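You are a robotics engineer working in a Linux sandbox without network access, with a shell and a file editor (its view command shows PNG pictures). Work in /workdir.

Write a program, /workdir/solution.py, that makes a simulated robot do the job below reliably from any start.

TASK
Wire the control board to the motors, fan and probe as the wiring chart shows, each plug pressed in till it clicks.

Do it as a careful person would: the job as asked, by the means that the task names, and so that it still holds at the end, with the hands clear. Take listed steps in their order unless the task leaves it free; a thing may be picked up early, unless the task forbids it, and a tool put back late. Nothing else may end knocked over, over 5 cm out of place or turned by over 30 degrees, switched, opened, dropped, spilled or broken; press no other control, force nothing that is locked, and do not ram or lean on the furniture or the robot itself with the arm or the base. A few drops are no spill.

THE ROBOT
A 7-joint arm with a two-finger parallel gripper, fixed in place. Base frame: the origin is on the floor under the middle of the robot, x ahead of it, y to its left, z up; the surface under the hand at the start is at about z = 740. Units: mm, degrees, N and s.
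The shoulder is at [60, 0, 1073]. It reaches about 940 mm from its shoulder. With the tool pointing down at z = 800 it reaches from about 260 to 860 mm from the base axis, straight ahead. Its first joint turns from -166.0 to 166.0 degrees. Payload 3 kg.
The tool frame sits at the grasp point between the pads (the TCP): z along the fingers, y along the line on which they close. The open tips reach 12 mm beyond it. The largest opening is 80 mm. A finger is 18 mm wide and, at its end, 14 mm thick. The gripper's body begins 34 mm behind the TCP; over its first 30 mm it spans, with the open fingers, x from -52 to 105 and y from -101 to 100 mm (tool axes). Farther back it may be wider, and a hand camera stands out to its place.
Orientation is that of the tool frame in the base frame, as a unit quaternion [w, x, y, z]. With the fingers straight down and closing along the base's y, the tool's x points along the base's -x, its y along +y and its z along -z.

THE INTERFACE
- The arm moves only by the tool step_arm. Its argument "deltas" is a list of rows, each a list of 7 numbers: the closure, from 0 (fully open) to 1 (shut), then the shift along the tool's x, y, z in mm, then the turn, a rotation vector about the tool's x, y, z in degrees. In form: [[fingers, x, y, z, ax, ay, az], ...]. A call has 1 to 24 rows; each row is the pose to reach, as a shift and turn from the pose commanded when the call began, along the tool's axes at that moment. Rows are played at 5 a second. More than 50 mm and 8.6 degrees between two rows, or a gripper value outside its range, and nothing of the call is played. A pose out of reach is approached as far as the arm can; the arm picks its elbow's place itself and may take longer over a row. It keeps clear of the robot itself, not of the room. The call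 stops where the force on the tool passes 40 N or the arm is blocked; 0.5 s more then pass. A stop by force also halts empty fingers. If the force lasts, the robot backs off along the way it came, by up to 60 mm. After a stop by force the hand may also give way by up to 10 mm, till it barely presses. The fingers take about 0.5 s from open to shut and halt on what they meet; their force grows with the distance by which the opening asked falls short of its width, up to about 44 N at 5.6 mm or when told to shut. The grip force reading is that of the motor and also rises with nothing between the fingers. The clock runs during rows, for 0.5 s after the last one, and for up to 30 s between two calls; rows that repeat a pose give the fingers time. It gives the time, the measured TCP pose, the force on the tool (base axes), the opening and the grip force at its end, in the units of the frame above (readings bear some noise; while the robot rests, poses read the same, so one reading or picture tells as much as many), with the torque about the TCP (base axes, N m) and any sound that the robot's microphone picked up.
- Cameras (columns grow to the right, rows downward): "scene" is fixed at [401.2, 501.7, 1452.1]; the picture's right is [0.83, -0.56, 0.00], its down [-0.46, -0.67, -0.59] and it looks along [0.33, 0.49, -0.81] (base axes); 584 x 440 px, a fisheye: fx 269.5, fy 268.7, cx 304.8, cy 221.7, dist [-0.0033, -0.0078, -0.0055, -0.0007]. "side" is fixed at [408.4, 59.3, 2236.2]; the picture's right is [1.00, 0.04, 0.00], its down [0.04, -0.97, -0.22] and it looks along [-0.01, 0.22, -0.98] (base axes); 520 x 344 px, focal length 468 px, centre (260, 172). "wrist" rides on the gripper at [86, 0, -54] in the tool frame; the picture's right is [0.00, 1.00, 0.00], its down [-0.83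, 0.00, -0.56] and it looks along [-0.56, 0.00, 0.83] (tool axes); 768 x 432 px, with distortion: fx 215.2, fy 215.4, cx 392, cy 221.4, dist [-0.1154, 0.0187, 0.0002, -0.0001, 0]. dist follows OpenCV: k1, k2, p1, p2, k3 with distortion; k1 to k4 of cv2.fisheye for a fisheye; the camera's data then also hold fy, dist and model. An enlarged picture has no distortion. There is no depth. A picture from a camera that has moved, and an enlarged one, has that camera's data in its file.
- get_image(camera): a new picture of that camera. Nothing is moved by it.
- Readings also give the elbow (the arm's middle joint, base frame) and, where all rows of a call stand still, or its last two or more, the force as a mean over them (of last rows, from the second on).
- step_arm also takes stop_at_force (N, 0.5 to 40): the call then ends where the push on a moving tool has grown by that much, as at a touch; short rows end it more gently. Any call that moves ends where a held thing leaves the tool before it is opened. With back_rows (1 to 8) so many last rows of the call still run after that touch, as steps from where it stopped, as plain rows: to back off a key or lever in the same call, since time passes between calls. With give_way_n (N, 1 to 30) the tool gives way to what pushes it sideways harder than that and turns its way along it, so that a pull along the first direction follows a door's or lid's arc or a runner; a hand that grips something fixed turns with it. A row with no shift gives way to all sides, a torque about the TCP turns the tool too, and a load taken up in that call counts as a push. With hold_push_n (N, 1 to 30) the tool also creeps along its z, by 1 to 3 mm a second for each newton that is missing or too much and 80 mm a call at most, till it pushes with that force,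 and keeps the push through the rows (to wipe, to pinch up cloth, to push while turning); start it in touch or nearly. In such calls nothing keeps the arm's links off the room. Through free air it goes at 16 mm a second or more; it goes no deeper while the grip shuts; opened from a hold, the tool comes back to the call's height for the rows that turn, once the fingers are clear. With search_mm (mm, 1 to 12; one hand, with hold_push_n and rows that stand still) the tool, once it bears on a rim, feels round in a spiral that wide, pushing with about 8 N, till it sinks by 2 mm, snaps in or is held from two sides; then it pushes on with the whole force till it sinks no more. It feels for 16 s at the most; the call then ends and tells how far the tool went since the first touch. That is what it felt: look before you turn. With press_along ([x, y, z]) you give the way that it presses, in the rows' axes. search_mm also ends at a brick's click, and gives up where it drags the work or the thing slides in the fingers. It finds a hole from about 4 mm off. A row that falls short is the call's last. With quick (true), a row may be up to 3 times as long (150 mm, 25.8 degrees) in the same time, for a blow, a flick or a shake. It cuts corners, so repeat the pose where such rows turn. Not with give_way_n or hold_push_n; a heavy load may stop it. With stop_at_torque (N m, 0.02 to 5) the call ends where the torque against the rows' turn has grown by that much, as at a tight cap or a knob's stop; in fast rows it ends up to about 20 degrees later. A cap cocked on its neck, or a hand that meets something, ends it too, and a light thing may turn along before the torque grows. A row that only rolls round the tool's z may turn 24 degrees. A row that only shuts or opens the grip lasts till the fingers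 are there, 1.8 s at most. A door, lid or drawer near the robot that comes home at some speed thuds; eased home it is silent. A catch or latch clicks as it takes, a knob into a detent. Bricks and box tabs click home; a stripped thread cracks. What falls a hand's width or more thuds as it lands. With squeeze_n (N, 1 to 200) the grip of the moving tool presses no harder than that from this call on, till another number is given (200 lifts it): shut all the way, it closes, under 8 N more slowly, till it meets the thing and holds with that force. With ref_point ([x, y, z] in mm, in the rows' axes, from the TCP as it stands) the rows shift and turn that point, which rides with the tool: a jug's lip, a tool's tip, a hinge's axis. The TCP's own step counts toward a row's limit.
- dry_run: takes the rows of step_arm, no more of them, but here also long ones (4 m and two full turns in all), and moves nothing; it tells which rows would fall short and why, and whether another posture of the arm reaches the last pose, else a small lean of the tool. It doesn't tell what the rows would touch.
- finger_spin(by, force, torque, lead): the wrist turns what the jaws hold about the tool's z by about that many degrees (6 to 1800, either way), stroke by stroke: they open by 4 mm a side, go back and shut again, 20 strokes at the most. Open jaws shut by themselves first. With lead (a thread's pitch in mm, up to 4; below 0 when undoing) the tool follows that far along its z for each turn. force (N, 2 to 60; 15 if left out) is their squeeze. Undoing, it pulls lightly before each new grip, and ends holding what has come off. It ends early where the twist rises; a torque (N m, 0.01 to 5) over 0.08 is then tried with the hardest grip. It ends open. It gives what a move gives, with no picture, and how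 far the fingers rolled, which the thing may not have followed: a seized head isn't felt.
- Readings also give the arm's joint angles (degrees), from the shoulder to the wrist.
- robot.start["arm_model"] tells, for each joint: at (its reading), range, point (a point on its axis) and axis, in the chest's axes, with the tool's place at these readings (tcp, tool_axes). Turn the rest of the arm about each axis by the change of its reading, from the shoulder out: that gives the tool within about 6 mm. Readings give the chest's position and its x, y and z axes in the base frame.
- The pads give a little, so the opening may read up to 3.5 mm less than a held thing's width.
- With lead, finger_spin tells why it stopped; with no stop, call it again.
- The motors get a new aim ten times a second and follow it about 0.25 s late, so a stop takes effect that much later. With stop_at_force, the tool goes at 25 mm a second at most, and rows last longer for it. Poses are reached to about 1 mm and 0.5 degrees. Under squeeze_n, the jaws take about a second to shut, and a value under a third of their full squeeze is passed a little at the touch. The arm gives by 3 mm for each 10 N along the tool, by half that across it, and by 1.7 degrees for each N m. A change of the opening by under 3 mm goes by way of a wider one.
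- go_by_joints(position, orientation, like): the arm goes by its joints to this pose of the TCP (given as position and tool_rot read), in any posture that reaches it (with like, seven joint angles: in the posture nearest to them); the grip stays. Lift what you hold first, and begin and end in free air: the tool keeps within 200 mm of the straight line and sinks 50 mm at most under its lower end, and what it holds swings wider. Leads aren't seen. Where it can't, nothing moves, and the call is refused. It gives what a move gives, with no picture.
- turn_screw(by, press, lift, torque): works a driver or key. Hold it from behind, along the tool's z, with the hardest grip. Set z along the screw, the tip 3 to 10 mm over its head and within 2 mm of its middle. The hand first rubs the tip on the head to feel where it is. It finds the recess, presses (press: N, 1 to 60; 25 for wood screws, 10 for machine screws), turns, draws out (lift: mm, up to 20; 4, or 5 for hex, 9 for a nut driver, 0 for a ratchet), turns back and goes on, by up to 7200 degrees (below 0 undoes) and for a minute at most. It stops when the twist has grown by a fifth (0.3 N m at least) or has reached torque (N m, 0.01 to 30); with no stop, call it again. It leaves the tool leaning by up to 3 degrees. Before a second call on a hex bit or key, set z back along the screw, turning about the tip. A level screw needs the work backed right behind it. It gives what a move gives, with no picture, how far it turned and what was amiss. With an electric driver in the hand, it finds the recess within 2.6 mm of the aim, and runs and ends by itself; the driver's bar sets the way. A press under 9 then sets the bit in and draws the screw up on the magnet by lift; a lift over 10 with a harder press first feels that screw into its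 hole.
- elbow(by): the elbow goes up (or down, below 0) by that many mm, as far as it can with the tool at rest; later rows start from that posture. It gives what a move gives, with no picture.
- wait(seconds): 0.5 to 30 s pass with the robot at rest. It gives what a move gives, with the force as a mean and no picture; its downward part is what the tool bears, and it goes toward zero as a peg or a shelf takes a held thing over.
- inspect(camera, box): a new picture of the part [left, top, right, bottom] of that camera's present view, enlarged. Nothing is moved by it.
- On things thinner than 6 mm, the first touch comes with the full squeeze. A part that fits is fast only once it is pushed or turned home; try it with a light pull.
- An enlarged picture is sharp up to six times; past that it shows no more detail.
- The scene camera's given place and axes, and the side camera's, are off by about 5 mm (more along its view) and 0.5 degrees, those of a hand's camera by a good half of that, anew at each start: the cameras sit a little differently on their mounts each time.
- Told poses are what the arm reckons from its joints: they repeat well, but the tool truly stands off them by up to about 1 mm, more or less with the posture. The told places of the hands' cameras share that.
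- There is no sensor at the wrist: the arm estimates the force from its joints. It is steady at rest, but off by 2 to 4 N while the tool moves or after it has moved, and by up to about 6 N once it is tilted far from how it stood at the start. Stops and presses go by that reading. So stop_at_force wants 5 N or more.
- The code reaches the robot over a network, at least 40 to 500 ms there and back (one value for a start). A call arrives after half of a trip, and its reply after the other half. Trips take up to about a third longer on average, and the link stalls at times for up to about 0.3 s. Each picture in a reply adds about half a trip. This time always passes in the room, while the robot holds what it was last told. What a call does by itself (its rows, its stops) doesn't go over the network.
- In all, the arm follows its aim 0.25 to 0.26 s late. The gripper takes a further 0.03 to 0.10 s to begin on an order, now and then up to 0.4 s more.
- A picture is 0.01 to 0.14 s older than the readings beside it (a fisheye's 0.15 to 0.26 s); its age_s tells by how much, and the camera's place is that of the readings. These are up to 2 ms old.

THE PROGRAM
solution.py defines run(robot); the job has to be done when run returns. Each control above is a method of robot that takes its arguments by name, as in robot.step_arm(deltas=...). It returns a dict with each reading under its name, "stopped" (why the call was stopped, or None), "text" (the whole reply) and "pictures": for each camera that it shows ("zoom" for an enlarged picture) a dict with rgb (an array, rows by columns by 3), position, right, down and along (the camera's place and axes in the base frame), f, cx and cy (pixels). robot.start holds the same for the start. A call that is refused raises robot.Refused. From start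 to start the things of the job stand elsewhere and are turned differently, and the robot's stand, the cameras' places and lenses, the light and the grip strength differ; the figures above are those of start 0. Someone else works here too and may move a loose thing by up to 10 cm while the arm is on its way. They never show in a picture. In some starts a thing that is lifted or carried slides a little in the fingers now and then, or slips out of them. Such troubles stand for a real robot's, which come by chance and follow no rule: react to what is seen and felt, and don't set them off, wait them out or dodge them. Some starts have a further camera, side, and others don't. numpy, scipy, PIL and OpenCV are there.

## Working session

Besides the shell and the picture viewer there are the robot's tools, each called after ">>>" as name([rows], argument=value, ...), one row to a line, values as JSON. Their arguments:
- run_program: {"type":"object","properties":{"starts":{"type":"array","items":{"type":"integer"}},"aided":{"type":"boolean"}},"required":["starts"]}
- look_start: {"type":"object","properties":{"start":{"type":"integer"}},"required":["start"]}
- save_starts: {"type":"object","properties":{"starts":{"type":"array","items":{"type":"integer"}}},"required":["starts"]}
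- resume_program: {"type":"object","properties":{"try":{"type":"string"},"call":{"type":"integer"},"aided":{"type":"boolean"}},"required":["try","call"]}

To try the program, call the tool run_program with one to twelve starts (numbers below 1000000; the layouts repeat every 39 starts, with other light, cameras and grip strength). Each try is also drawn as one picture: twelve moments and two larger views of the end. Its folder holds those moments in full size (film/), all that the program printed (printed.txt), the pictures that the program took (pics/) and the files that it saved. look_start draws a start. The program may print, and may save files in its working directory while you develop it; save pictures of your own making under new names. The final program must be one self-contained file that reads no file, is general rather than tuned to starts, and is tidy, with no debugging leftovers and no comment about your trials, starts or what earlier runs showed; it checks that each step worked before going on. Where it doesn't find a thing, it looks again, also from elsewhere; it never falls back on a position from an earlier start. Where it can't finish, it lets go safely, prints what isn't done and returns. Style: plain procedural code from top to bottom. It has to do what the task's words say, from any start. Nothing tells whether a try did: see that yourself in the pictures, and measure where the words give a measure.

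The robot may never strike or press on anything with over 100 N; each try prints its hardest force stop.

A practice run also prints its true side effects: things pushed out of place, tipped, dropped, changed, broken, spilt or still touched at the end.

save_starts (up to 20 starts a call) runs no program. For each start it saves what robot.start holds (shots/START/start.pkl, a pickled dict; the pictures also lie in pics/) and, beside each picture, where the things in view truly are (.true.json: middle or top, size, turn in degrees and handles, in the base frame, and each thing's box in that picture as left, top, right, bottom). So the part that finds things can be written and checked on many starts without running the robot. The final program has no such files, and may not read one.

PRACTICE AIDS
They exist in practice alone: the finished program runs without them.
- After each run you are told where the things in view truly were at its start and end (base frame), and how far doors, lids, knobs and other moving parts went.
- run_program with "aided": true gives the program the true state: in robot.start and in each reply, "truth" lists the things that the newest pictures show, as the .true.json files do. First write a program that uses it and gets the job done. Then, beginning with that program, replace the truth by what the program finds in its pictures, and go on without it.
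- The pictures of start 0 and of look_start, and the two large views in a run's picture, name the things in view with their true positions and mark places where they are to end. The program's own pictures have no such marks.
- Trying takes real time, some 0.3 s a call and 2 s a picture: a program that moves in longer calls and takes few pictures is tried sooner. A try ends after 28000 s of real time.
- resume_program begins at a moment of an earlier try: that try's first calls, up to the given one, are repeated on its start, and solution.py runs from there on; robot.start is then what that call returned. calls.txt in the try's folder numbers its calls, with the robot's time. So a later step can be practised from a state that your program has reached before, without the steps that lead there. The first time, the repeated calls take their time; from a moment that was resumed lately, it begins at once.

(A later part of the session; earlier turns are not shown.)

```bash
cd /workdir && ls && wc -l src/*.py && cat src/a_base.py
```

```text
boards.pkl
dev.py
e1.py
e2.py
e3.py
e4.py
e5.py
e6.py
kin.py
lay.pkl
lay.py
lg.sh
lib.py
m1.npy
m1.py
mk.sh
mont.py
pics
res.py
runs
shots
solution.py
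src
src_009
src_012
start0
sv.py
t1.py
t2.py
t3.py
t4.py
t5.py
v
  336 src/a_base.py
  181 src/b_survey.py
  177 src/c_leads.py
  445 src/d_work.py
   27 src/dbg.py
 1166 total
"""Wire the control board to the motors, the fan and the probe as the wiring chart shows."""
import cv2
import numpy as np
from scipy import ndimage
from scipy.optimize import least_squares, linear_sum_assignment
from scipy.sparse.csgraph import dijkstra
from scipy.spatial import cKDTree
from scipy.spatial.transform import Rotation

UP = np.array([0.0, 0.0, 1.0])
TABLE_Z = 740.0

# The parts, in mm. A frame is (origin, axes); for the board and the rail, x runs to the right and y away
# from the robot, and the origin lies amid the row of socket mouths.
BOARD_MOUTH_Z, RAIL_MOUTH_Z = 28.0, 36.0
BOARD_SOCKETS = {"X": (-45, 0), "Y": (-15, 0), "Z": (15, 0), "FEED": (45, 0), "FAN": (-58, -40), "PROBE": (58, -40)}
PLUG_WIDTH = {"X": 15, "Y": 15, "Z": 15, "FEED": 15, "FAN": 11, "PROBE": 13}
NAMES = list(BOARD_SOCKETS)
ENDS = [(name, part) for name in NAMES for part in ("rail", "board")]
ROUNDING = 0.8
PAD_GIVE = 0.9
RAIL_SOCKETS = ((-180, 11), (-108, 15), (-36, 15), (36, 15), (108, 15), (180, 13))
LEANS = {"rail": (25, 15, 35, 45), "board": (45, 48, 51)}
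HAND_BOXES = (((-20, -101, -50), (20, 101, -34)), ((-32, -103, -105), (32, 103, -45)), ((-52, -15, -90), (-20, 15, -46)),
              ((70, -15, -85), (106, 15, -49)), ((30, -15, -105), (106, 15, -65)), ((-55, -55, -260), (55, 55, -105)))

state = {}


class Trouble(Exception):
    """A step did not work out."""


# ---------------------------------------------------------------- geometry

def unit(v):
    v = np.asarray(v, float)
    return v / np.maximum(np.linalg.norm(v, axis=-1, keepdims=True), 1e-9)


def length(v):
    return np.linalg.norm(v, axis=-1)


def turned(rotvec):
    return Rotation.from_rotvec(rotvec, degrees=True).as_matrix()


def turn_of(axes):
    return Rotation.from_matrix(axes).as_rotvec(degrees=True)


def bearing(v):
    return float(np.degrees(np.arctan2(v[1], v[0])))


def toward(angle):
    return np.array([np.cos(np.radians(angle)), np.sin(np.radians(angle)), 0.0])


def wrapped(angle):
    return (angle + 180) % 360 - 180


def out_of(frame, points):
    return frame[0] + np.asarray(points, float) @ frame[1].T


def into(frame, points):
    return (np.asarray(points, float) - frame[0]) @ frame[1]


def chained(outer, inner):
    return out_of(outer, inner[0]), outer[1] @ inner[1]


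def inverse(frame):
    return -frame[0] @ frame[1], frame[1].T


def shifted(frame, by):
    return frame[0] + by, frame[1]


def between(a, b, share):
    return a[0] + (b[0] - a[0]) * share, a[1] @ turned(turn_of(a[1].T @ b[1]) * share)


def apart(a, b, shifts, turn):
    """Whether two frames differ by more than the shifts along the first one's axes, or by more than the turn."""
    return length(into(a, b[0]) / shifts) > 1 or length(turn_of(a[1].T @ b[1])) > turn


def tool_axes(heading, pitch):
    """The hand camera looks toward the heading; a positive pitch swings the fingers that way too."""
    return turned(UP * heading) @ turned([0, 180 - pitch, 0])


def grid(*ranges):
    return np.stack(np.meshgrid(*ranges, indexing="ij"), -1).astype(float)


# ---------------------------------------------------------------- cameras

def camera_of(picture, mount_error=None):
    """The camera's frame; the hand camera's is reckoned from the tool, with its calibration."""
    axes = np.array([picture["right"], picture["down"], picture["along"]]).T
    if "tool" not in picture:
        return np.array(picture["position"], float), axes
    error = state["mount_error"] if mount_error is None else mount_error
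    return chained((picture["tool"][0], axes), (state["mount"][0] @ state["mount"][1] + error[:3], turned(error[3:6])))


def project(picture, points, camera=None):
    """Pixels of points in the base frame; what lies behind the lens falls far outside the picture."""
    seen = into(camera or camera_of(picture), points)
    flat = seen[..., :2] / np.maximum(seen[..., 2:], 1e-3)
    r = length(flat)[..., None] + 1e-9
    k = picture.get("dist")
    if picture.get("model") == "fisheye":
        t = np.arctan(r)
        flat = flat * t * (1 + k[0] * t ** 2 + k[1] * t ** 4 + k[2] * t ** 6 + k[3] * t ** 8) / r
    elif k is not None:
        r = np.minimum(r, 5)
        flat = flat * (1 + k[0] * r ** 2 + k[1] * r ** 4 + k[4] * r ** 6)
    pixels = flat * [picture["f"], picture.get("fy", picture["f"])] + [picture["cx"], picture["cy"]]
    return np.where(seen[..., 2:] > 1, np.clip(pixels, -9999, 9999), -9999)


def in_view(picture, pixels, rim=1):
    rows, columns = picture["rgb"].shape[:2]
    return ((pixels >= rim) & (pixels <= np.array([columns, rows]) - 1 - rim)).all(-1)


def sample(image, pixels):
    return ndimage.map_coordinates(np.asarray(image, np.float32), [pixels[..., 1], pixels[..., 0]], order=1)


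def unwarp(picture, points):
    pixels = project(picture, points).astype(np.float32)
    return cv2.remap(picture["rgb"], pixels[..., 0], pixels[..., 1], cv2.INTER_LINEAR)


def blurred(image, sigma):
    return cv2.GaussianBlur(np.asarray(image, np.float32), (0, 0), sigma)


def photo(robot, points=None):
    """A picture from the hand: the whole view, or enlarged around the points."""
    if points is None:
        return dict(robot.get_image(camera="wrist")["pictures"]["wrist"], tool=tool_pose())
    lens = state["lens"]
    size = np.array(lens["rgb"].shape[1::-1])
    pixels = np.clip(project(lens, np.reshape(points, (-1, 3)), chained(tool_pose(), state["mount"])), 0, size)
    half = size / 2 * np.clip((np.ptp(pixels, axis=0) / size).max(), 1 / 6, 1)
    middle = np.clip((pixels.min(0) + pixels.max(0)) / 2, half, size - half)
    box = [int(v) for v in np.r_[middle - half, middle + half]]
    return dict(robot.inspect(camera="wrist", box=box)["pictures"]["zoom"], tool=tool_pose())


def around(point, reach):
    return point + np.vstack([np.eye(3), -np.eye(3)]) * reach


def view_pose(target, heading, pitch, distance):
    """The tool pose that has the target well in view, beside the fingers."""
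    axes = tool_axes(heading, pitch)
    return target - axes @ (state["mount"][0] + unit([-0.45, 0, 0.89]) * distance), axes


# ---------------------------------------------------------------- the arm

def arm_poses(angles):
    """For rows of joint angles: the tool's places and axes, and the joints' places and axes."""
    model = state["arm"]
    axes = np.tile(np.eye(3), (len(angles), 1, 1))
    offset = np.tile(state["chest"], (len(angles), 1))
    places, ways = [], []
    for turn, point, way in zip(np.radians(angles - model["at"]).T, np.array(model["point"]), unit(model["axis"])):
        places.append(axes @ point + offset)
        ways.append(axes @ way)
        cross, turn = np.cross(np.eye(3), way), turn[:, None, None]
        axes = axes @ (np.eye(3) + np.sin(turn) * cross + (1 - np.cos(turn)) * (cross @ cross))
        offset = places[-1] - axes @ point
    return axes @ model["tcp"] + offset, axes @ np.transpose(model["tool_axes"]), np.stack(places, 1), np.stack(ways, 1)


def jacobians(tcp, places, ways):
    return np.concatenate([np.cross(ways, tcp[:, None] - places) / 300, ways], 2).transpose(0, 2, 1)


def joint_room(angles):
    limits = np.array(state["arm"]["range"])
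    return np.minimum(angles - limits[:, 0], limits[:, 1] - angles).min(-1)


def solve_arm(pose, angles, slack):
    """Joint angles that reach the pose, sought from each row: within the limits, the elbow up and off the mast."""
    for _ in range(20):
        tcp, axes, places, ways = arm_poses(angles)
        miss = np.c_[(pose[0] - tcp) / 300, np.radians(turn_of(pose[1] @ axes.transpose(0, 2, 1)))]
        if np.abs(miss).max() < 3e-4:
            break
        jacobian = jacobians(tcp, places, ways)
        square = jacobian @ jacobian.transpose(0, 2, 1) + 1e-3 * np.eye(6)
        step = np.degrees(jacobian.transpose(0, 2, 1) @ np.linalg.solve(square, miss[..., None]))[..., 0]
        angles = angles + step * np.minimum(1, 25 / np.abs(step).max(1, keepdims=True).clip(1e-9))
    middle = np.mean(state["arm"]["range"], 1)
    angles = wrapped(angles - middle) + middle
    x, y, z = places[:, 3].T + 3 * slack
    upright = (z > TABLE_Z + 280) & (x > np.where(y > 0, -70, -150)) & (np.abs(angles[:, 2]) < 95 + slack)
    unfolded = (angles[:, 3] > 30) & (angles[:, 3] < 165 + slack)
    return angles[(np.abs(miss).max(1) < 2e-3) & (joint_room(angles) > 3 - slack) & upright & unfolded]


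def postures(pose):
    """An even spread of the postures that reach the pose, and how awkward each is."""
    azimuth, chance = bearing(pose[0] - state["chest"]), np.random.default_rng(0)
    angles = solve_arm(pose, chance.uniform([azimuth - 90, -10, -70, 50, -160, -20, -200],
                                            [azimuth + 90, 80, 70, 150, 160, 100, 110], (100, 7)), 20)
    if len(angles):
        angles = solve_arm(pose, chance.choice(angles, 300) + chance.normal(0, 20, (300, 7)), 0)
    if not len(angles):
        return angles, np.zeros(0)
    tcp, _, places, ways = arm_poses(angles)
    freedom = np.linalg.svd(jacobians(tcp, places, ways), compute_uv=False)[:, -1]
    behind = np.maximum(0, np.where(places[:, 3, 1] > 0, 100, 20) - places[:, 3, 0])
    cost = (12 / joint_room(angles)) ** 2 + (0.06 / freedom) ** 2 + (angles[:, 2] / 80) ** 2 + (behind / 90) ** 2
    kept = []
    for k in np.argsort(cost):
        if length(angles[kept] - angles[k]).min(initial=99) > 13:
            kept.append(k)
    return angles[kept], cost[kept]


def move_costs(a, b, first, second, usual):
    """For each pair of postures at two poses: a cost for the joints' travel, and for straying near the table."""
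    change = second - first[:, None]
    usual += 0.15 * length(b[0] - a[0]) + 0.4 * length(turn_of(a[1].T @ b[1]))
    cost = 0.5 + (length(change) / usual) ** 2
    for share in (0.2, 0.5, 0.8):
        place, axes = between(a, b, share)
        tcp, tool, _, _ = arm_poses((first[:, None] + change * share).reshape(-1, 7))
        stray = length((tcp - place) * [1, 1, 2]) + 60 * length(tool[:, 2] - axes[2])
        cost += (stray.reshape(cost.shape) / (20 + 0.5 * max(0, place[2] - TABLE_Z - 80))) ** 4
    return cost


def plan_moves(poses, later=()):
    """The smoothest run of postures from here through the poses and the later ones; clear of the table, the arm
    may change its posture on the spot. Returns the cost and the (pose, posture) steps, without the later ones."""
    stops = [tool_pose(), tool_pose(), *poses, *later]
    layers = [(joint_angles()[None], 0)] + [postures(pose) for pose in stops[1:]]
    layer_of = np.concatenate([np.full(len(layer[0]), k) for k, layer in enumerate(layers)])
    links = [(0, 2)] + [(k - 1, k) for k in range(1, len(stops))]
    links += [(k, k) for k in range(1, len(stops)) if stops[k][0][2] > TABLE_Z + 65]
    graph = np.zeros((len(layer_of), len(layer_of)))
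    for a, b in links:
        costs = move_costs(stops[a], stops[b], layers[a][0], layers[b][0], 150 if a < b == 2 else 60)
        graph[np.ix_(layer_of == a, layer_of == b)] = costs + layers[b][1]
    total, previous = dijkstra(graph, indices=0, return_predecessors=True)
    total[layer_of < len(stops) - 1] = np.inf
    angles, node, steps = np.vstack([layer[0] for layer in layers]), total.argmin(), []
    while node > 0:
        if layer_of[node] < len(poses) + 2:
            steps.insert(0, (stops[layer_of[node]], angles[node]))
        node = previous[node]
    return total.min(), steps


def note(reply):
    state["reply"] = reply
    state["heard"] += str(reply.get("heard", ""))
    DBGREPLY(reply)
    if state["held width"] and abs(reply["gripper_width"] - state["held width"]) > 1.5:
        state["held width"] = None
        raise Trouble("the plug slipped from the fingers")
    return reply


def tool_pose():
    reply = state["reply"]
    return np.array(reply["position"], float), Rotation.from_quat(np.roll(reply["tool_rot"], -1)).as_matrix()


def joint_angles():
    return np.array(state["reply"]["joint angles"], float)


def follow(robot, poses, later=()):
    """Go through the poses by the joints, in postures that suit the later ones too."""
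    cost, steps = plan_moves(poses, later)
    DBG("plan", cost, len(poses), len(steps))
    if not steps:
        raise Trouble("a place is out of reach")
    for pose, posture in steps:
        orientation = np.roll(Rotation.from_matrix(pose[1]).as_quat(), 1)
        try:
            note(robot.go_by_joints(position=pose[0].tolist(), orientation=orientation.tolist(), like=posture.tolist()))
        except robot.Refused:
            DBG("REFUSED", np.round(posture))
            glide(robot, [pose])
        if apart(pose, tool_pose(), 15, 15):
            raise Trouble("the arm was stopped on its way")


def glide(robot, poses, step=35.0, **options):
    """Move in straight lines through the poses. False where the arm was stopped on the way."""
    here, path = tool_pose(), []
    for a, b in zip([here] + poses, poses):
        count = int(max(length(b[0] - a[0]) / step, length(turn_of(a[1].T @ b[1])) / 7)) + 1
        path += [between(a, b, (k + 1) / count) for k in range(count)]
    for first in range(0, len(path), 24):
        part = path[first:first + 24]
        rows = [[state["closure"], *into(here, place).tolist(), *turn_of(here[1].T @ axes).tolist()] for place, axes in part]
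        if note(robot.step_arm(deltas=rows, **options))["stopped"]:
            return False
        here = part[-1]
    return True


def set_fingers(robot, opening):
    state["closure"] = 1 - opening / 80
    note(robot.step_arm(deltas=[[state["closure"], 0, 0, 0, 0, 0, 0]] * 2))


def go_look(robot, target, heading, pitch, distance):
    """Bring the camera to bear on the target, from a flatter angle where the arm is too short."""
    outward = bearing(target - state["chest"])
    for way, lean in ((heading, 0), (heading, 12), (outward, 12), (outward, 25), (outward, 40)):
        pose = view_pose(target, way, pitch + lean, distance)
        if postures(pose)[1].min(initial=99) < 10:
            return follow(robot, [pose])
    raise Trouble("no view of the place")
```

```bash
cd /workdir && cat src/d_work.py
```

```text
# ---------------------------------------------------------------- planning a grasp

def fixtures():
    """Points on the tops of the board and of the devices on the rail, and on a wall before the chart."""
    points = [grid(np.linspace(-83, 83, 25), np.linspace(-85, 27, 17), [19]),
              grid(np.linspace(-68, 68, 18), np.linspace(-68, 8, 10), [30]),
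              grid(np.linspace(-215, 215, 70), [128, 140, 155, 170, 180], [20, 40, 60]),
              grid(np.linspace(-190, 190, 62), [120], [30, 43]),
              grid(np.linspace(-190, 190, 62), [144, 154, 164], [73, 86]),
              grid(np.linspace(-330, 330, 50), [225], np.arange(20, 280, 15))]
    points += [grid([-7, 0, 7], [-5, 5], [40, 50]) + [*BOARD_SOCKETS[name], 0] for name, part in state["plugged"] if part == "board"]
    return out_of(state["board"], np.vstack([part.reshape(-1, 3) for part in points]) - UP * BOARD_MOUTH_Z)


def box_gap(boxes, points):
    """The least distance from the points to boxes given as (low corner, high corner)."""
    boxes = np.array(boxes, float)[:, :, None]
    return length(np.maximum(boxes[:, 0] - points, points - boxes[:, 1]).clip(0)).min(initial=99)


def hand_room(pose, obstacles):
    """How far the hand, fingers aside, keeps from the table and the obstacles."""
    corners = np.array([grid(*np.transpose(box)) for box in HAND_BOXES])
    return min(box_gap(HAND_BOXES, into(pose, obstacles)), out_of(pose, corners)[..., 2].min() - state["table"])


def finger_room(pose, obstacles, width, opening):
    """How far the fingers keep from the obstacles while they close from the opening on a thing of that width."""
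    points = into(pose, obstacles)
    points[:, 1] = np.abs(points[:, 1])
    return box_gap([((-9, width / 2, -8), (9, opening / 2 + 14, 12)),
                    ((-11, width / 2, -34), (11, opening / 2 + 26, -8))], points)


def grasp_of(lean):
    """The tool in the plug's frame: leaning back over the cable, with the camera on the nose's side."""
    axes = tool_axes(180, -lean)
    return np.array([8.3 - (axes @ [9, 0, 12])[0], 0, -4.0 - (axes @ [-9, 0, 12])[2]]), axes


def grasp_pose(plug, lean):
    """Where the tool grips the plug; the jaws stay level, and square the plug up as they shut."""
    across = unit(np.cross(UP, plug[1][:, 0]))
    pose = chained((plug[0], np.c_[plug[1][:, 0], across, np.cross(plug[1][:, 0], across)]), grasp_of(lean))
    lowest = out_of(pose, [[-9, 0, 12], [9, 0, 12]])[:, 2].min()
    return shifted(pose, UP * max(0, state["table"] + 0.3 - lowest))


def seat_of(name, part):
    """The frame of a plug that sits in the socket."""
    if part == "board":
        return chained(state["board"], (np.array([*BOARD_SOCKETS[name], 10.0]), np.array([[0, 1, 0], [0, 0, -1], [-1, 0, 0]])))
    return chained(state["rail"], (np.array([state["rail places"][name], -10.0, 0]), turned(UP * 90)))


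def clutter_around(plug, name, table):
    """The map's points without the plug itself and the start of its cable."""
    x, y, _ = np.abs(into((plug[0], turned(UP * bearing(plug[1][:, 0]))), table["points"]) + [9, 0, 0]).T
    return table["tops"][(x > 31) | (y > PLUG_WIDTH[name] / 2 + 5) | (table["tint"] != NAMES.index(name))]


def grasp_options(name, part, table):
    """The ways to grip a plug of the lead that are free and within reach, as (cost, lean, opening, plug)."""
    width, options = PLUG_WIDTH[name], []
    for plug in rough_plugs(table, name):
        clutter = clutter_around(plug, name, table)
        obstacles = np.vstack([fixtures(), clutter])
        for rank, lean in enumerate(LEANS[part]):
            pose, seated = grasp_pose(plug, lean), chained(seat_of(name, part), grasp_of(lean))
            room = hand_room(pose, obstacles)
            plays = [play for play in (10, 7, 4) if finger_room(pose, obstacles, width, width + play) > 0.5]
            if room > 1 and plays:
                awkward = sum(postures(p)[1].min(initial=99) for p in (shifted(pose, UP * 70), seated))
                cramped = 10 / room + 10 / (hand_room(seated, clutter) + 1) + (10 - plays[0]) / 2
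                if awkward < 25:
                    options.append((rank + 2 * awkward + cramped, lean, width + plays[0], plug))
    return options


def side_of(name):
    return np.sign(state["rail places"][name])


def parked(name, angle):
    """Where the free plug comes to rest when its lead is laid out from the rail at this angle."""
    place = seat_of(name, "rail")[0] + toward(ahead() + 180 + side_of(name) * 0.88 * angle) * min(258, 298 - 1.1 * angle)
    return np.r_[place[:2], state["table"] + 5], turned(UP * (ahead() + 180 + side_of(name) * 1.35 * angle))


def parking(name, table):
    """The angle at which to lay the lead out from the rail so that its free plug can be gripped: (score, angle)."""
    others = table["points"][table["tint"] != NAMES.index(name)]
    angles, scores = np.arange(10, 80, 3), []
    for angle in angles:
        plug = parked(name, angle)
        free = box_gap([((-25, 0, -20), (15, 0, 20))], into(plug, others)) - 24
        strays = [chained(plug, ([0, aside, 0], turned(UP * turn))) for aside, turn in ((-22, 0), (22, 0), (0, -15), (0, 15))]
        blocked = sum(hand_room(grasp_pose(stray, LEANS["board"][1]), fixtures()) < 2 for stray in strays)
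        scores.append(min(free, 30, into(state["board"], plug[0])[1] + 130) - 10 * blocked - abs(angle - 45) / 10)
    scores = ndimage.uniform_filter1d(scores, 3)
    return scores.max(), angles[scores.argmax()]


# ---------------------------------------------------------------- handling a plug

def holding(plug):
    """The tool pose that puts the held plug at this frame."""
    return chained(plug, inverse(state["hold"]))


def board_route(name, start):
    """Tool poses from the grip to just before the board's socket. They keep the cable slack, and come in low
    from the robot's side so that the fingers push other cables away from the mouth."""
    seated = holding(seat_of(name, "board"))
    offset = [side_of(name) * 25, -15, 0] if BOARD_SOCKETS[name][1] else [0, -42, 0]
    entry = shifted(seated, state["board"][1] @ offset + UP * 32)
    raised = shifted(start, UP * 60 + unit((seat_of(name, "rail")[0] - start[0]) * [1, 1, 0]) * 35)
    squared = between(raised, entry, 0.4)[0] + UP * 18, tool_axes(ahead(), -30)
    return [raised, between(raised, squared, 0.5)] + [between(squared, entry, share) for share in np.linspace(0, 1, 4)]


def seen_hold(robot, name):
    """The held plug's frame in the tool's, as the camera sees it."""
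    expected = chained(tool_pose(), state["hold"])
    picture = photo(robot, around(out_of(expected, [2, 0, 0]), 19))
    DBGKEEP("hold", picture, name, expected)
    stiffness = np.array([1e-4, 1e-2, 1e-4, 1e3, 1e-3, 0.1])
    misfit, plug = fit_plug([plug_sight(picture, name, expected[0])], PLUG_WIDTH[name], [expected], stiffness)
    DBG("hold", misfit, into(expected, plug[0]), turn_of(expected[1].T @ plug[1]))
    return chained(inverse(tool_pose()), plug)


def close_on(robot, pose, opening):
    """Come down to the pose and shut the fingers. Returns the width of what they hold."""
    state["closure"] = 1 - opening / 80
    if glide(robot, [shifted(pose, UP * 16)], 20):
        glide(robot, [pose], 4, stop_at_force=9)
    if apart(pose, tool_pose(), 3, 3):
        raise Trouble("something is in the fingers' way")
    set_fingers(robot, 0)
    return state["reply"]["gripper_width"] + PAD_GIVE


def grip(robot, name, plug, pose, opening):
    if abs(close_on(robot, pose, opening) - PLUG_WIDTH[name]) > 0.65:
        raise Trouble("the plug is not squarely between the fingers")
    state["hold"] = into(tool_pose(), plug[0]) * [1, 0, 1], state["hold"][1]
    state["seen hold"] = seen_hold(robot, name)
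    if apart(state["hold"], state["seen hold"], [4, 4, 7], 15):
        raise Trouble("the plug sits badly between the fingers")
    state["held width"] = state["reply"]["gripper_width"]


def pick(robot, name, part, lean, opening, rough):
    """Look closely at the plug from two places, and grip it."""
    width = PLUG_WIDTH[name]
    state["hold"] = inverse(grasp_of(lean))
    plug, sights = rough, []
    for height, aside, back in ((110, 85, lean - 15), (55, 0, 0)):
        pose = grasp_pose(plug, lean)
        later = [pose] + (board_route(name, pose) + [holding(seat_of(name, part))] if part == "board" else [])
        sideways = pose[1][:, 1] * np.sign(pose[1][:, 1] @ (state["board"][0] * 0.8 - pose[0]))
        follow(robot, [shifted(pose, UP * height + sideways * aside - plug[1][:, 0] * back)], later)
        sights.append(plug_sight(photo(robot, around(plug[0], 40)), name, plug[0]))
        DBGKEEP("look", sights[-1]["picture"], name, plug)
        misfit, plug = plug_pose(sights, width)
        DBG("plug", misfit, into(state["board"], plug[0]), wrapped(bearing(plug[1][:, 0]) - ahead()))
        if apart(plug, rough, 14, 50):
            raise Trouble("the plug does not lie as the map showed")
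    if misfit > 0.5:
        raise Trouble("the plug was not made out")
    grip(robot, name, plug, grasp_pose(plug, lean), opening)


def pick_in_socket(robot, name, part):
    """Grip a plug that stands in its socket without having clicked."""
    plug = chained(seat_of(name, part), ([-5, 0, 0], np.eye(3)))
    lean = min(LEANS[part], key=lambda lean: postures(chained(plug, grasp_of(lean)))[1].min(initial=99) + lean / 10)
    state["hold"] = inverse(grasp_of(lean))
    follow(robot, [shifted(holding(plug), UP * 90)], [holding(plug)])
    set_fingers(robot, PLUG_WIDTH[name] + 5)
    grip(robot, name, plug, holding(plug), PLUG_WIDTH[name] + 5)


def hoist(height):
    """The tool pose, above the table's middle, that lets the held lead hang free."""
    x, y, _ = into(state["board"], tool_pose()[0])
    place = out_of(state["board"], [np.clip(x, -270, 270), np.clip(y, -30, 20), height - BOARD_MOUTH_Z])
    return place, turned(toward(bearing(place) - 90) * 20) @ tool_axes(bearing(-tool_pose()[1][:, 0]), -10)


def laying_course(name, angle, height):
    """Tool poses that set the hanging end of the lead down and lay the cable from there to above the rail's socket."""
    seat = seat_of(name, "rail")
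    landing = seat[0] - toward(ahead() + side_of(name) * angle) * 245
    swivel = min(side_of(name) * angle, wrapped(bearing(landing - state["chest"]) - ahead()))
    first, last = landing + toward(ahead() + swivel) * 45, out_of(seat, [-14, 0, 0])
    return [holding((np.r_[(first + (last - first) * share)[:2], state["table"] + high],
                     turned(UP * (ahead() + swivel * (1 - share)))))
            for share, high in ((0, height), (0, 272), (0.24, 240), (0.56, 195), (1, 106))]


def carry_to_rail(robot, name, table):
    """Lift the whole lead, lay it out toward a free place, and bring the held plug before its socket."""
    seat, angle = seat_of(name, "rail"), parking(name, table)[1]
    glide(robot, [shifted(tool_pose(), UP * 70)], 20)
    height = 400 if into(state["board"], tool_pose()[0])[0] * side_of(name) < 100 else 320
    before = holding(shifted(seat, -seat[1][:, 0] * 12))
    DBG("LAY", angle, into(state["board"], parked(name, angle)[0]))
    course = [hoist(height), *laying_course(name, angle, height)]
    if (name, "board") in state["plugged"]:
        course = [(seat_of(name, "board")[0] + UP * 140, course[-1][1]), course[-1]]
    follow(robot, course, [before])
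    glide(robot, [before], 15)


def carry_to_board(robot, name, route):
    seated = holding(seat_of(name, "board"))
    glide(robot, [shifted(tool_pose(), UP * 25), route[0]], 20)
    follow(robot, route[1:], [seated])
    glide(robot, [shifted(route[-1], -UP * 19), shifted(seated, UP * 12)], 10)


def press_home(robot, name, part):
    """Feel the held plug into the socket and press it in. True once it has clicked."""
    seat = seat_of(name, part)
    way = seat[1][:, 0]
    for search, push, doubt in ((4, 18, 1.0), (7, 24, 0.5)):
        seen = seen_hold(robot, name)
        if apart(state["seen hold"], seen, np.array([2.5, 5, 5]) * doubt, 12 * doubt):
            state["hold"] = chained(state["hold"], chained(inverse(state["seen hold"]), seen))
            state["seen hold"] = seen
            DBG("SLID")
            if hand_room(holding(seat), fixtures()) < 1:
                return False
        before = shifted(holding(seat), -way * 10)
        glide(robot, [before], 10)
        reply = note(robot.step_arm(deltas=[[1, 0, 0, 0, 0, 0, 0]] * 6, hold_push_n=push, search_mm=search,
                                    press_along=(way @ tool_pose()[1]).tolist()))
        DBG("PRESS", name, part, (tool_pose()[0] - holding(seat)[0]) @ seat[1], state["heard"])
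        if "snap" in reply.get("heard", ""):
            return True
        glide(robot, [shifted(tool_pose(), way * ((before[0] - tool_pose()[0]) @ way - 2))], 4)
    return False


def let_go(robot, play=5):
    """Open the fingers a little, draw them off what they held and raise the hand."""
    state["held width"] = None
    set_fingers(robot, min(state["reply"]["gripper_width"] + PAD_GIVE + play, 80))
    pose = tool_pose()
    glide(robot, [shifted(pose, UP * 30 - pose[1][:, 2] * 10), shifted(pose, UP * 60 - pose[1][:, 2] * 10)], 13)
    upright = tool_axes(bearing(pose[1][:, 1]) - 90, -20)
    follow(robot, [(np.r_[pose[0][:2], max(pose[0][2], state["table"] + 220)], upright)])
    set_fingers(robot, 80)


def plug_in(robot, name, part, table):
    """Carry the held plug to its socket and press it in; put it down again if it does not click."""
    start = tool_pose()
    route = board_route(name, start)
    if part == "rail":
        carry_to_rail(robot, name, table)
    else:
        carry_to_board(robot, name, route)
    if press_home(robot, name, part):
        return True
    if part == "board":
        glide(robot, [shifted(route[-1], -UP * 19), route[-1]], 10)
        follow(robot, route[-2::-1], [start])
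    else:
        start = shifted(tool_pose(), -toward(ahead()) * 25 - UP * 28)
    glide(robot, [shifted(start, UP * 4)], 10, stop_at_force=9)
    return False


# ---------------------------------------------------------------- moving a lead whose plug cannot be gripped

def cable_grasp(tables, name, anchor):
    """The best free place to pinch the cable, far from the anchor or else near an end: (pose, opening).
    The tool's x points along the cable, toward that end."""
    points, thick = lead_points(tables, name)
    if len(points) < 30:
        raise Trouble("the lead is not in sight")
    anchor = points.mean(0) if anchor is None else anchor
    others = np.vstack([fixtures()] + [lead_points(tables, other)[0][::3] + UP * 2 for other in NAMES if other != name])
    choices = []
    for point in points[np.unique(points[:, :2] // 9, axis=0, return_index=True)[1]]:
        near = length(points - point) < 14
        if near.sum() < 25 or thick[near].any():
            continue
        middle = points[near].mean(0)
        way = np.linalg.svd(points[near] - middle)[2][0]
        obstacles = np.vstack([others, points[length(points - middle) > 30]])
        for skew, deep in grid([0, -25, 25, -45, 45], [7, 3]).reshape(-1, 2):
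            place = np.r_[middle[:2], max(middle[2] - deep, state["table"]) + 12]
            pose = place, tool_axes(bearing(way * np.sign(way @ (anchor - middle))) + skew, 0)
            opening = 13 + 0.4 * abs(skew)
            room = min(hand_room(pose, fixtures()), finger_room(pose, obstacles, 0, opening))
            if room > 1.5 and abs(way[2]) < 0.7:
                merit = length(middle - anchor) / 12 + min(room, 8) - abs(skew) / 12 + deep / 3 + 3 * np.random.rand()
                choices.append((merit, pose, opening))
    for _, pose, opening in sorted(choices, key=lambda choice: -choice[0])[:60]:
        if postures(shifted(pose, UP * 60))[1].min(initial=99) < 3:
            return pose, opening
    raise Trouble("the cable cannot be reached")


def free_lane(table, name):
    """Tool poses that lay a hanging lead down, outward, in the freest strip beside the board."""
    others = into(state["board"], table["points"][table["tint"] != NAMES.index(name)])

    def freedom(lane):
        return min(box_gap([((170, lane[1], -99), (470, lane[1], 99))], others * [lane[0], 1, 1]), 70) - abs(lane[1] + 20) / 8

    side, y = max(grid([-1, 1], range(-100, 61, 10)).reshape(-1, 2), key=freedom)
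    axes = tool_axes(ahead() + side * 70, -15)
    return [(out_of(state["board"], [side * x, y, high - BOARD_MOUTH_Z]), axes)
            for x, high in ((230, 400), (230, 260), (290, 190), (360, 120), (400, 30))]


def shift_lead(robot, name):
    """Take the lead by its cable and lay it out where there is room."""
    tables = [overview(robot, variant) for variant in (1, 2, 0)][::-1]
    anchor = next((seat_of(name, part)[0] for part in ("rail", "board") if (name, part) in state["plugged"]), None)
    pose, opening = cable_grasp(tables, name, anchor)
    DBG("SHIFT", name, into(state["board"], pose[0]) + [0, 0, 28], wrapped(bearing(pose[1][:, 0]) - ahead()), opening)
    follow(robot, [shifted(pose, UP * 90)], [pose])
    set_fingers(robot, opening)
    if not 2 < close_on(robot, pose, opening) < 6.5:
        raise Trouble("the cable was missed")
    state["held width"] = state["reply"]["gripper_width"]
    glide(robot, [shifted(pose, UP * 50)], 15)
    if anchor is None:
        course = [hoist(400), *free_lane(tables[0], name)]
    else:
        plug = parked(name, parking(name, tables[0])[1])
        place = anchor + unit(plug[0] - anchor) * min(length(pose[0] - anchor), 215)
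        end = np.r_[place[:2], state["table"] + 22], tool_axes(bearing(-plug[1][:, 0]), 0)
        raised = shifted(end, UP * 70 + (anchor - place) * 0.1)
        course = [shifted(between(tool_pose(), raised, 0.5), UP * 25), raised, end]
    follow(robot, course[:-1], course[-1:])
    glide(robot, course[-1:], 10, stop_at_force=9)


def clear_way(robot, name, part, table):
    """Move the loose lead that keeps the fingers from the plug, or else the plug's own lead."""
    for other in NAMES:
        if other != name and not any(end[0] == other for end in state["plugged"]):
            without = {key: table[key][table["tint"] != NAMES.index(other)] for key in ("points", "tops", "tint", "depth")}
            if grasp_options(name, part, without) and not grasp_options(name, part, table):
                return shift_lead(robot, other)
    return shift_lead(robot, name)


# ---------------------------------------------------------------- the job

def check_sockets(robot):
    """Look at all sockets, and forget the plugs that are not home. Returns the ends that stand in theirs unlatched."""
    home, standing = set(), set()
    for part, x, swivel, pitch, distance in (("board", 0, 25, 15, 205), ("board", 0, -25, 15, 205),
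                                             ("rail", -100, 0, -8, 250), ("rail", 100, 0, -8, 250)):
        go_look(robot, out_of(state[part], [x, -15, 0]), ahead() + swivel, pitch, distance)
        picture = photo(robot, [around(seat_of(name, part)[0], 25) for name in NAMES])
        DBGKEEP("check", picture, part)
        tint = tints(picture["rgb"])
        for name in NAMES:
            seat = seat_of(name, part)
            face = 5 * np.sign(into(seat, camera_of(picture)[0])[2])
            front, rear = (sample(tint == NAMES.index(name), project(picture, out_of(seat, grid(strip, range(-3, 4), [face])))).mean()
                           for strip in ((7.4, 8, 8.6), (-9, -8, -7)))
            DBG("check", name, part, front, rear)
            if front > 0.3:
                home.add((name, part))
            if rear > 0.7:
                standing.add((name, part))
    DBG("CHECK loose", state["plugged"] - home, "standing", standing - (state["plugged"] & home))
    state["plugged"] &= home
    return standing - state["plugged"]


def next_end(table, ends):
    """Which open end comes next: a begun lead first, inner leads before outer ones, the board's front row last."""
    names = [name for name in NAMES if (name, "rail") in ends or (name, "board") in ends]
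    names = [name for name in names if any(end[0] == name for end in state["plugged"])] or names
    names = [name for name in names if not BOARD_SOCKETS[name][1]] or names
    names.sort(key=lambda name: -abs(state["rail places"][name]))
    name = max({side_of(name): name for name in names}.values(), key=lambda name: parking(name, table)[0])
    return name, "rail" if (name, "rail") in ends else "board"


def connect(robot, name, part, table, standing):
    """One attempt at an end of a lead. Where its plug cannot be gripped, room is made for the next attempt."""
    options = grasp_options(name, part, table)
    DBG("PICK", name, part, [(into(state["board"], p[0])[:2], round(wrapped(bearing(p[1][:, 0]) - ahead()))) for p in rough_plugs(table, name)], [np.array(o[:3]) for o in options])
    misses = state["misses"][name]
    state["misses"][name] += 1
    if (name, part) in standing and misses % 2 == 0:
        pick_in_socket(robot, name, part)
        clicked = press_home(robot, name, part)
    elif options and misses % 3 < 2:
        pick(robot, name, part, *min(options, key=lambda option: option[0] + 4 * misses * np.random.rand())[1:])
        state["misses"][name] = 0
        clicked = plug_in(robot, name, part, table)
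    else:
        clear_way(robot, name, part, table)
        state["misses"][name] = 0
        return
    if not clicked:
        raise Trouble("the plug did not click")
    state["plugged"].add((name, part))
    let_go(robot, 2.5)


def wire(robot):
    attempts, doubt = dict.fromkeys(NAMES, 0), False
    for _ in range(60):
        try:
            if state["closure"]:
                let_go(robot)
            DBGSTATE()
            doubt = doubt or "pop" in state["heard"] or len(state["plugged"]) == len(ENDS)
            standing = check_sockets(robot) if doubt else set()
            state["heard"], doubt = "", False
            ends = [end for end in ENDS if end not in state["plugged"] and attempts[end[0]] < 12]
            if not ends:
                return
            table = overview(robot, 0)
            name, part = next_end(table, ends)
            attempts[name] += 1
            connect(robot, name, part, table, standing)
        except (Trouble, robot.Refused) as trouble:
            print(f"Trying again: {trouble}")
            DBG("TROUBLE", trouble)
            DBGPIC(robot, "trouble")
            doubt = True


def run(robot):
    robot = DBGRobot(robot)
    begin(robot)
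    survey(robot)
    state["rail places"] = {"FAN": -180, "Y": -108, "X": -36, "FEED": 36, "Z": 108, "PROBE": 180}
    wire(robot)
    print(len(state["plugged"]), "plugged")
```

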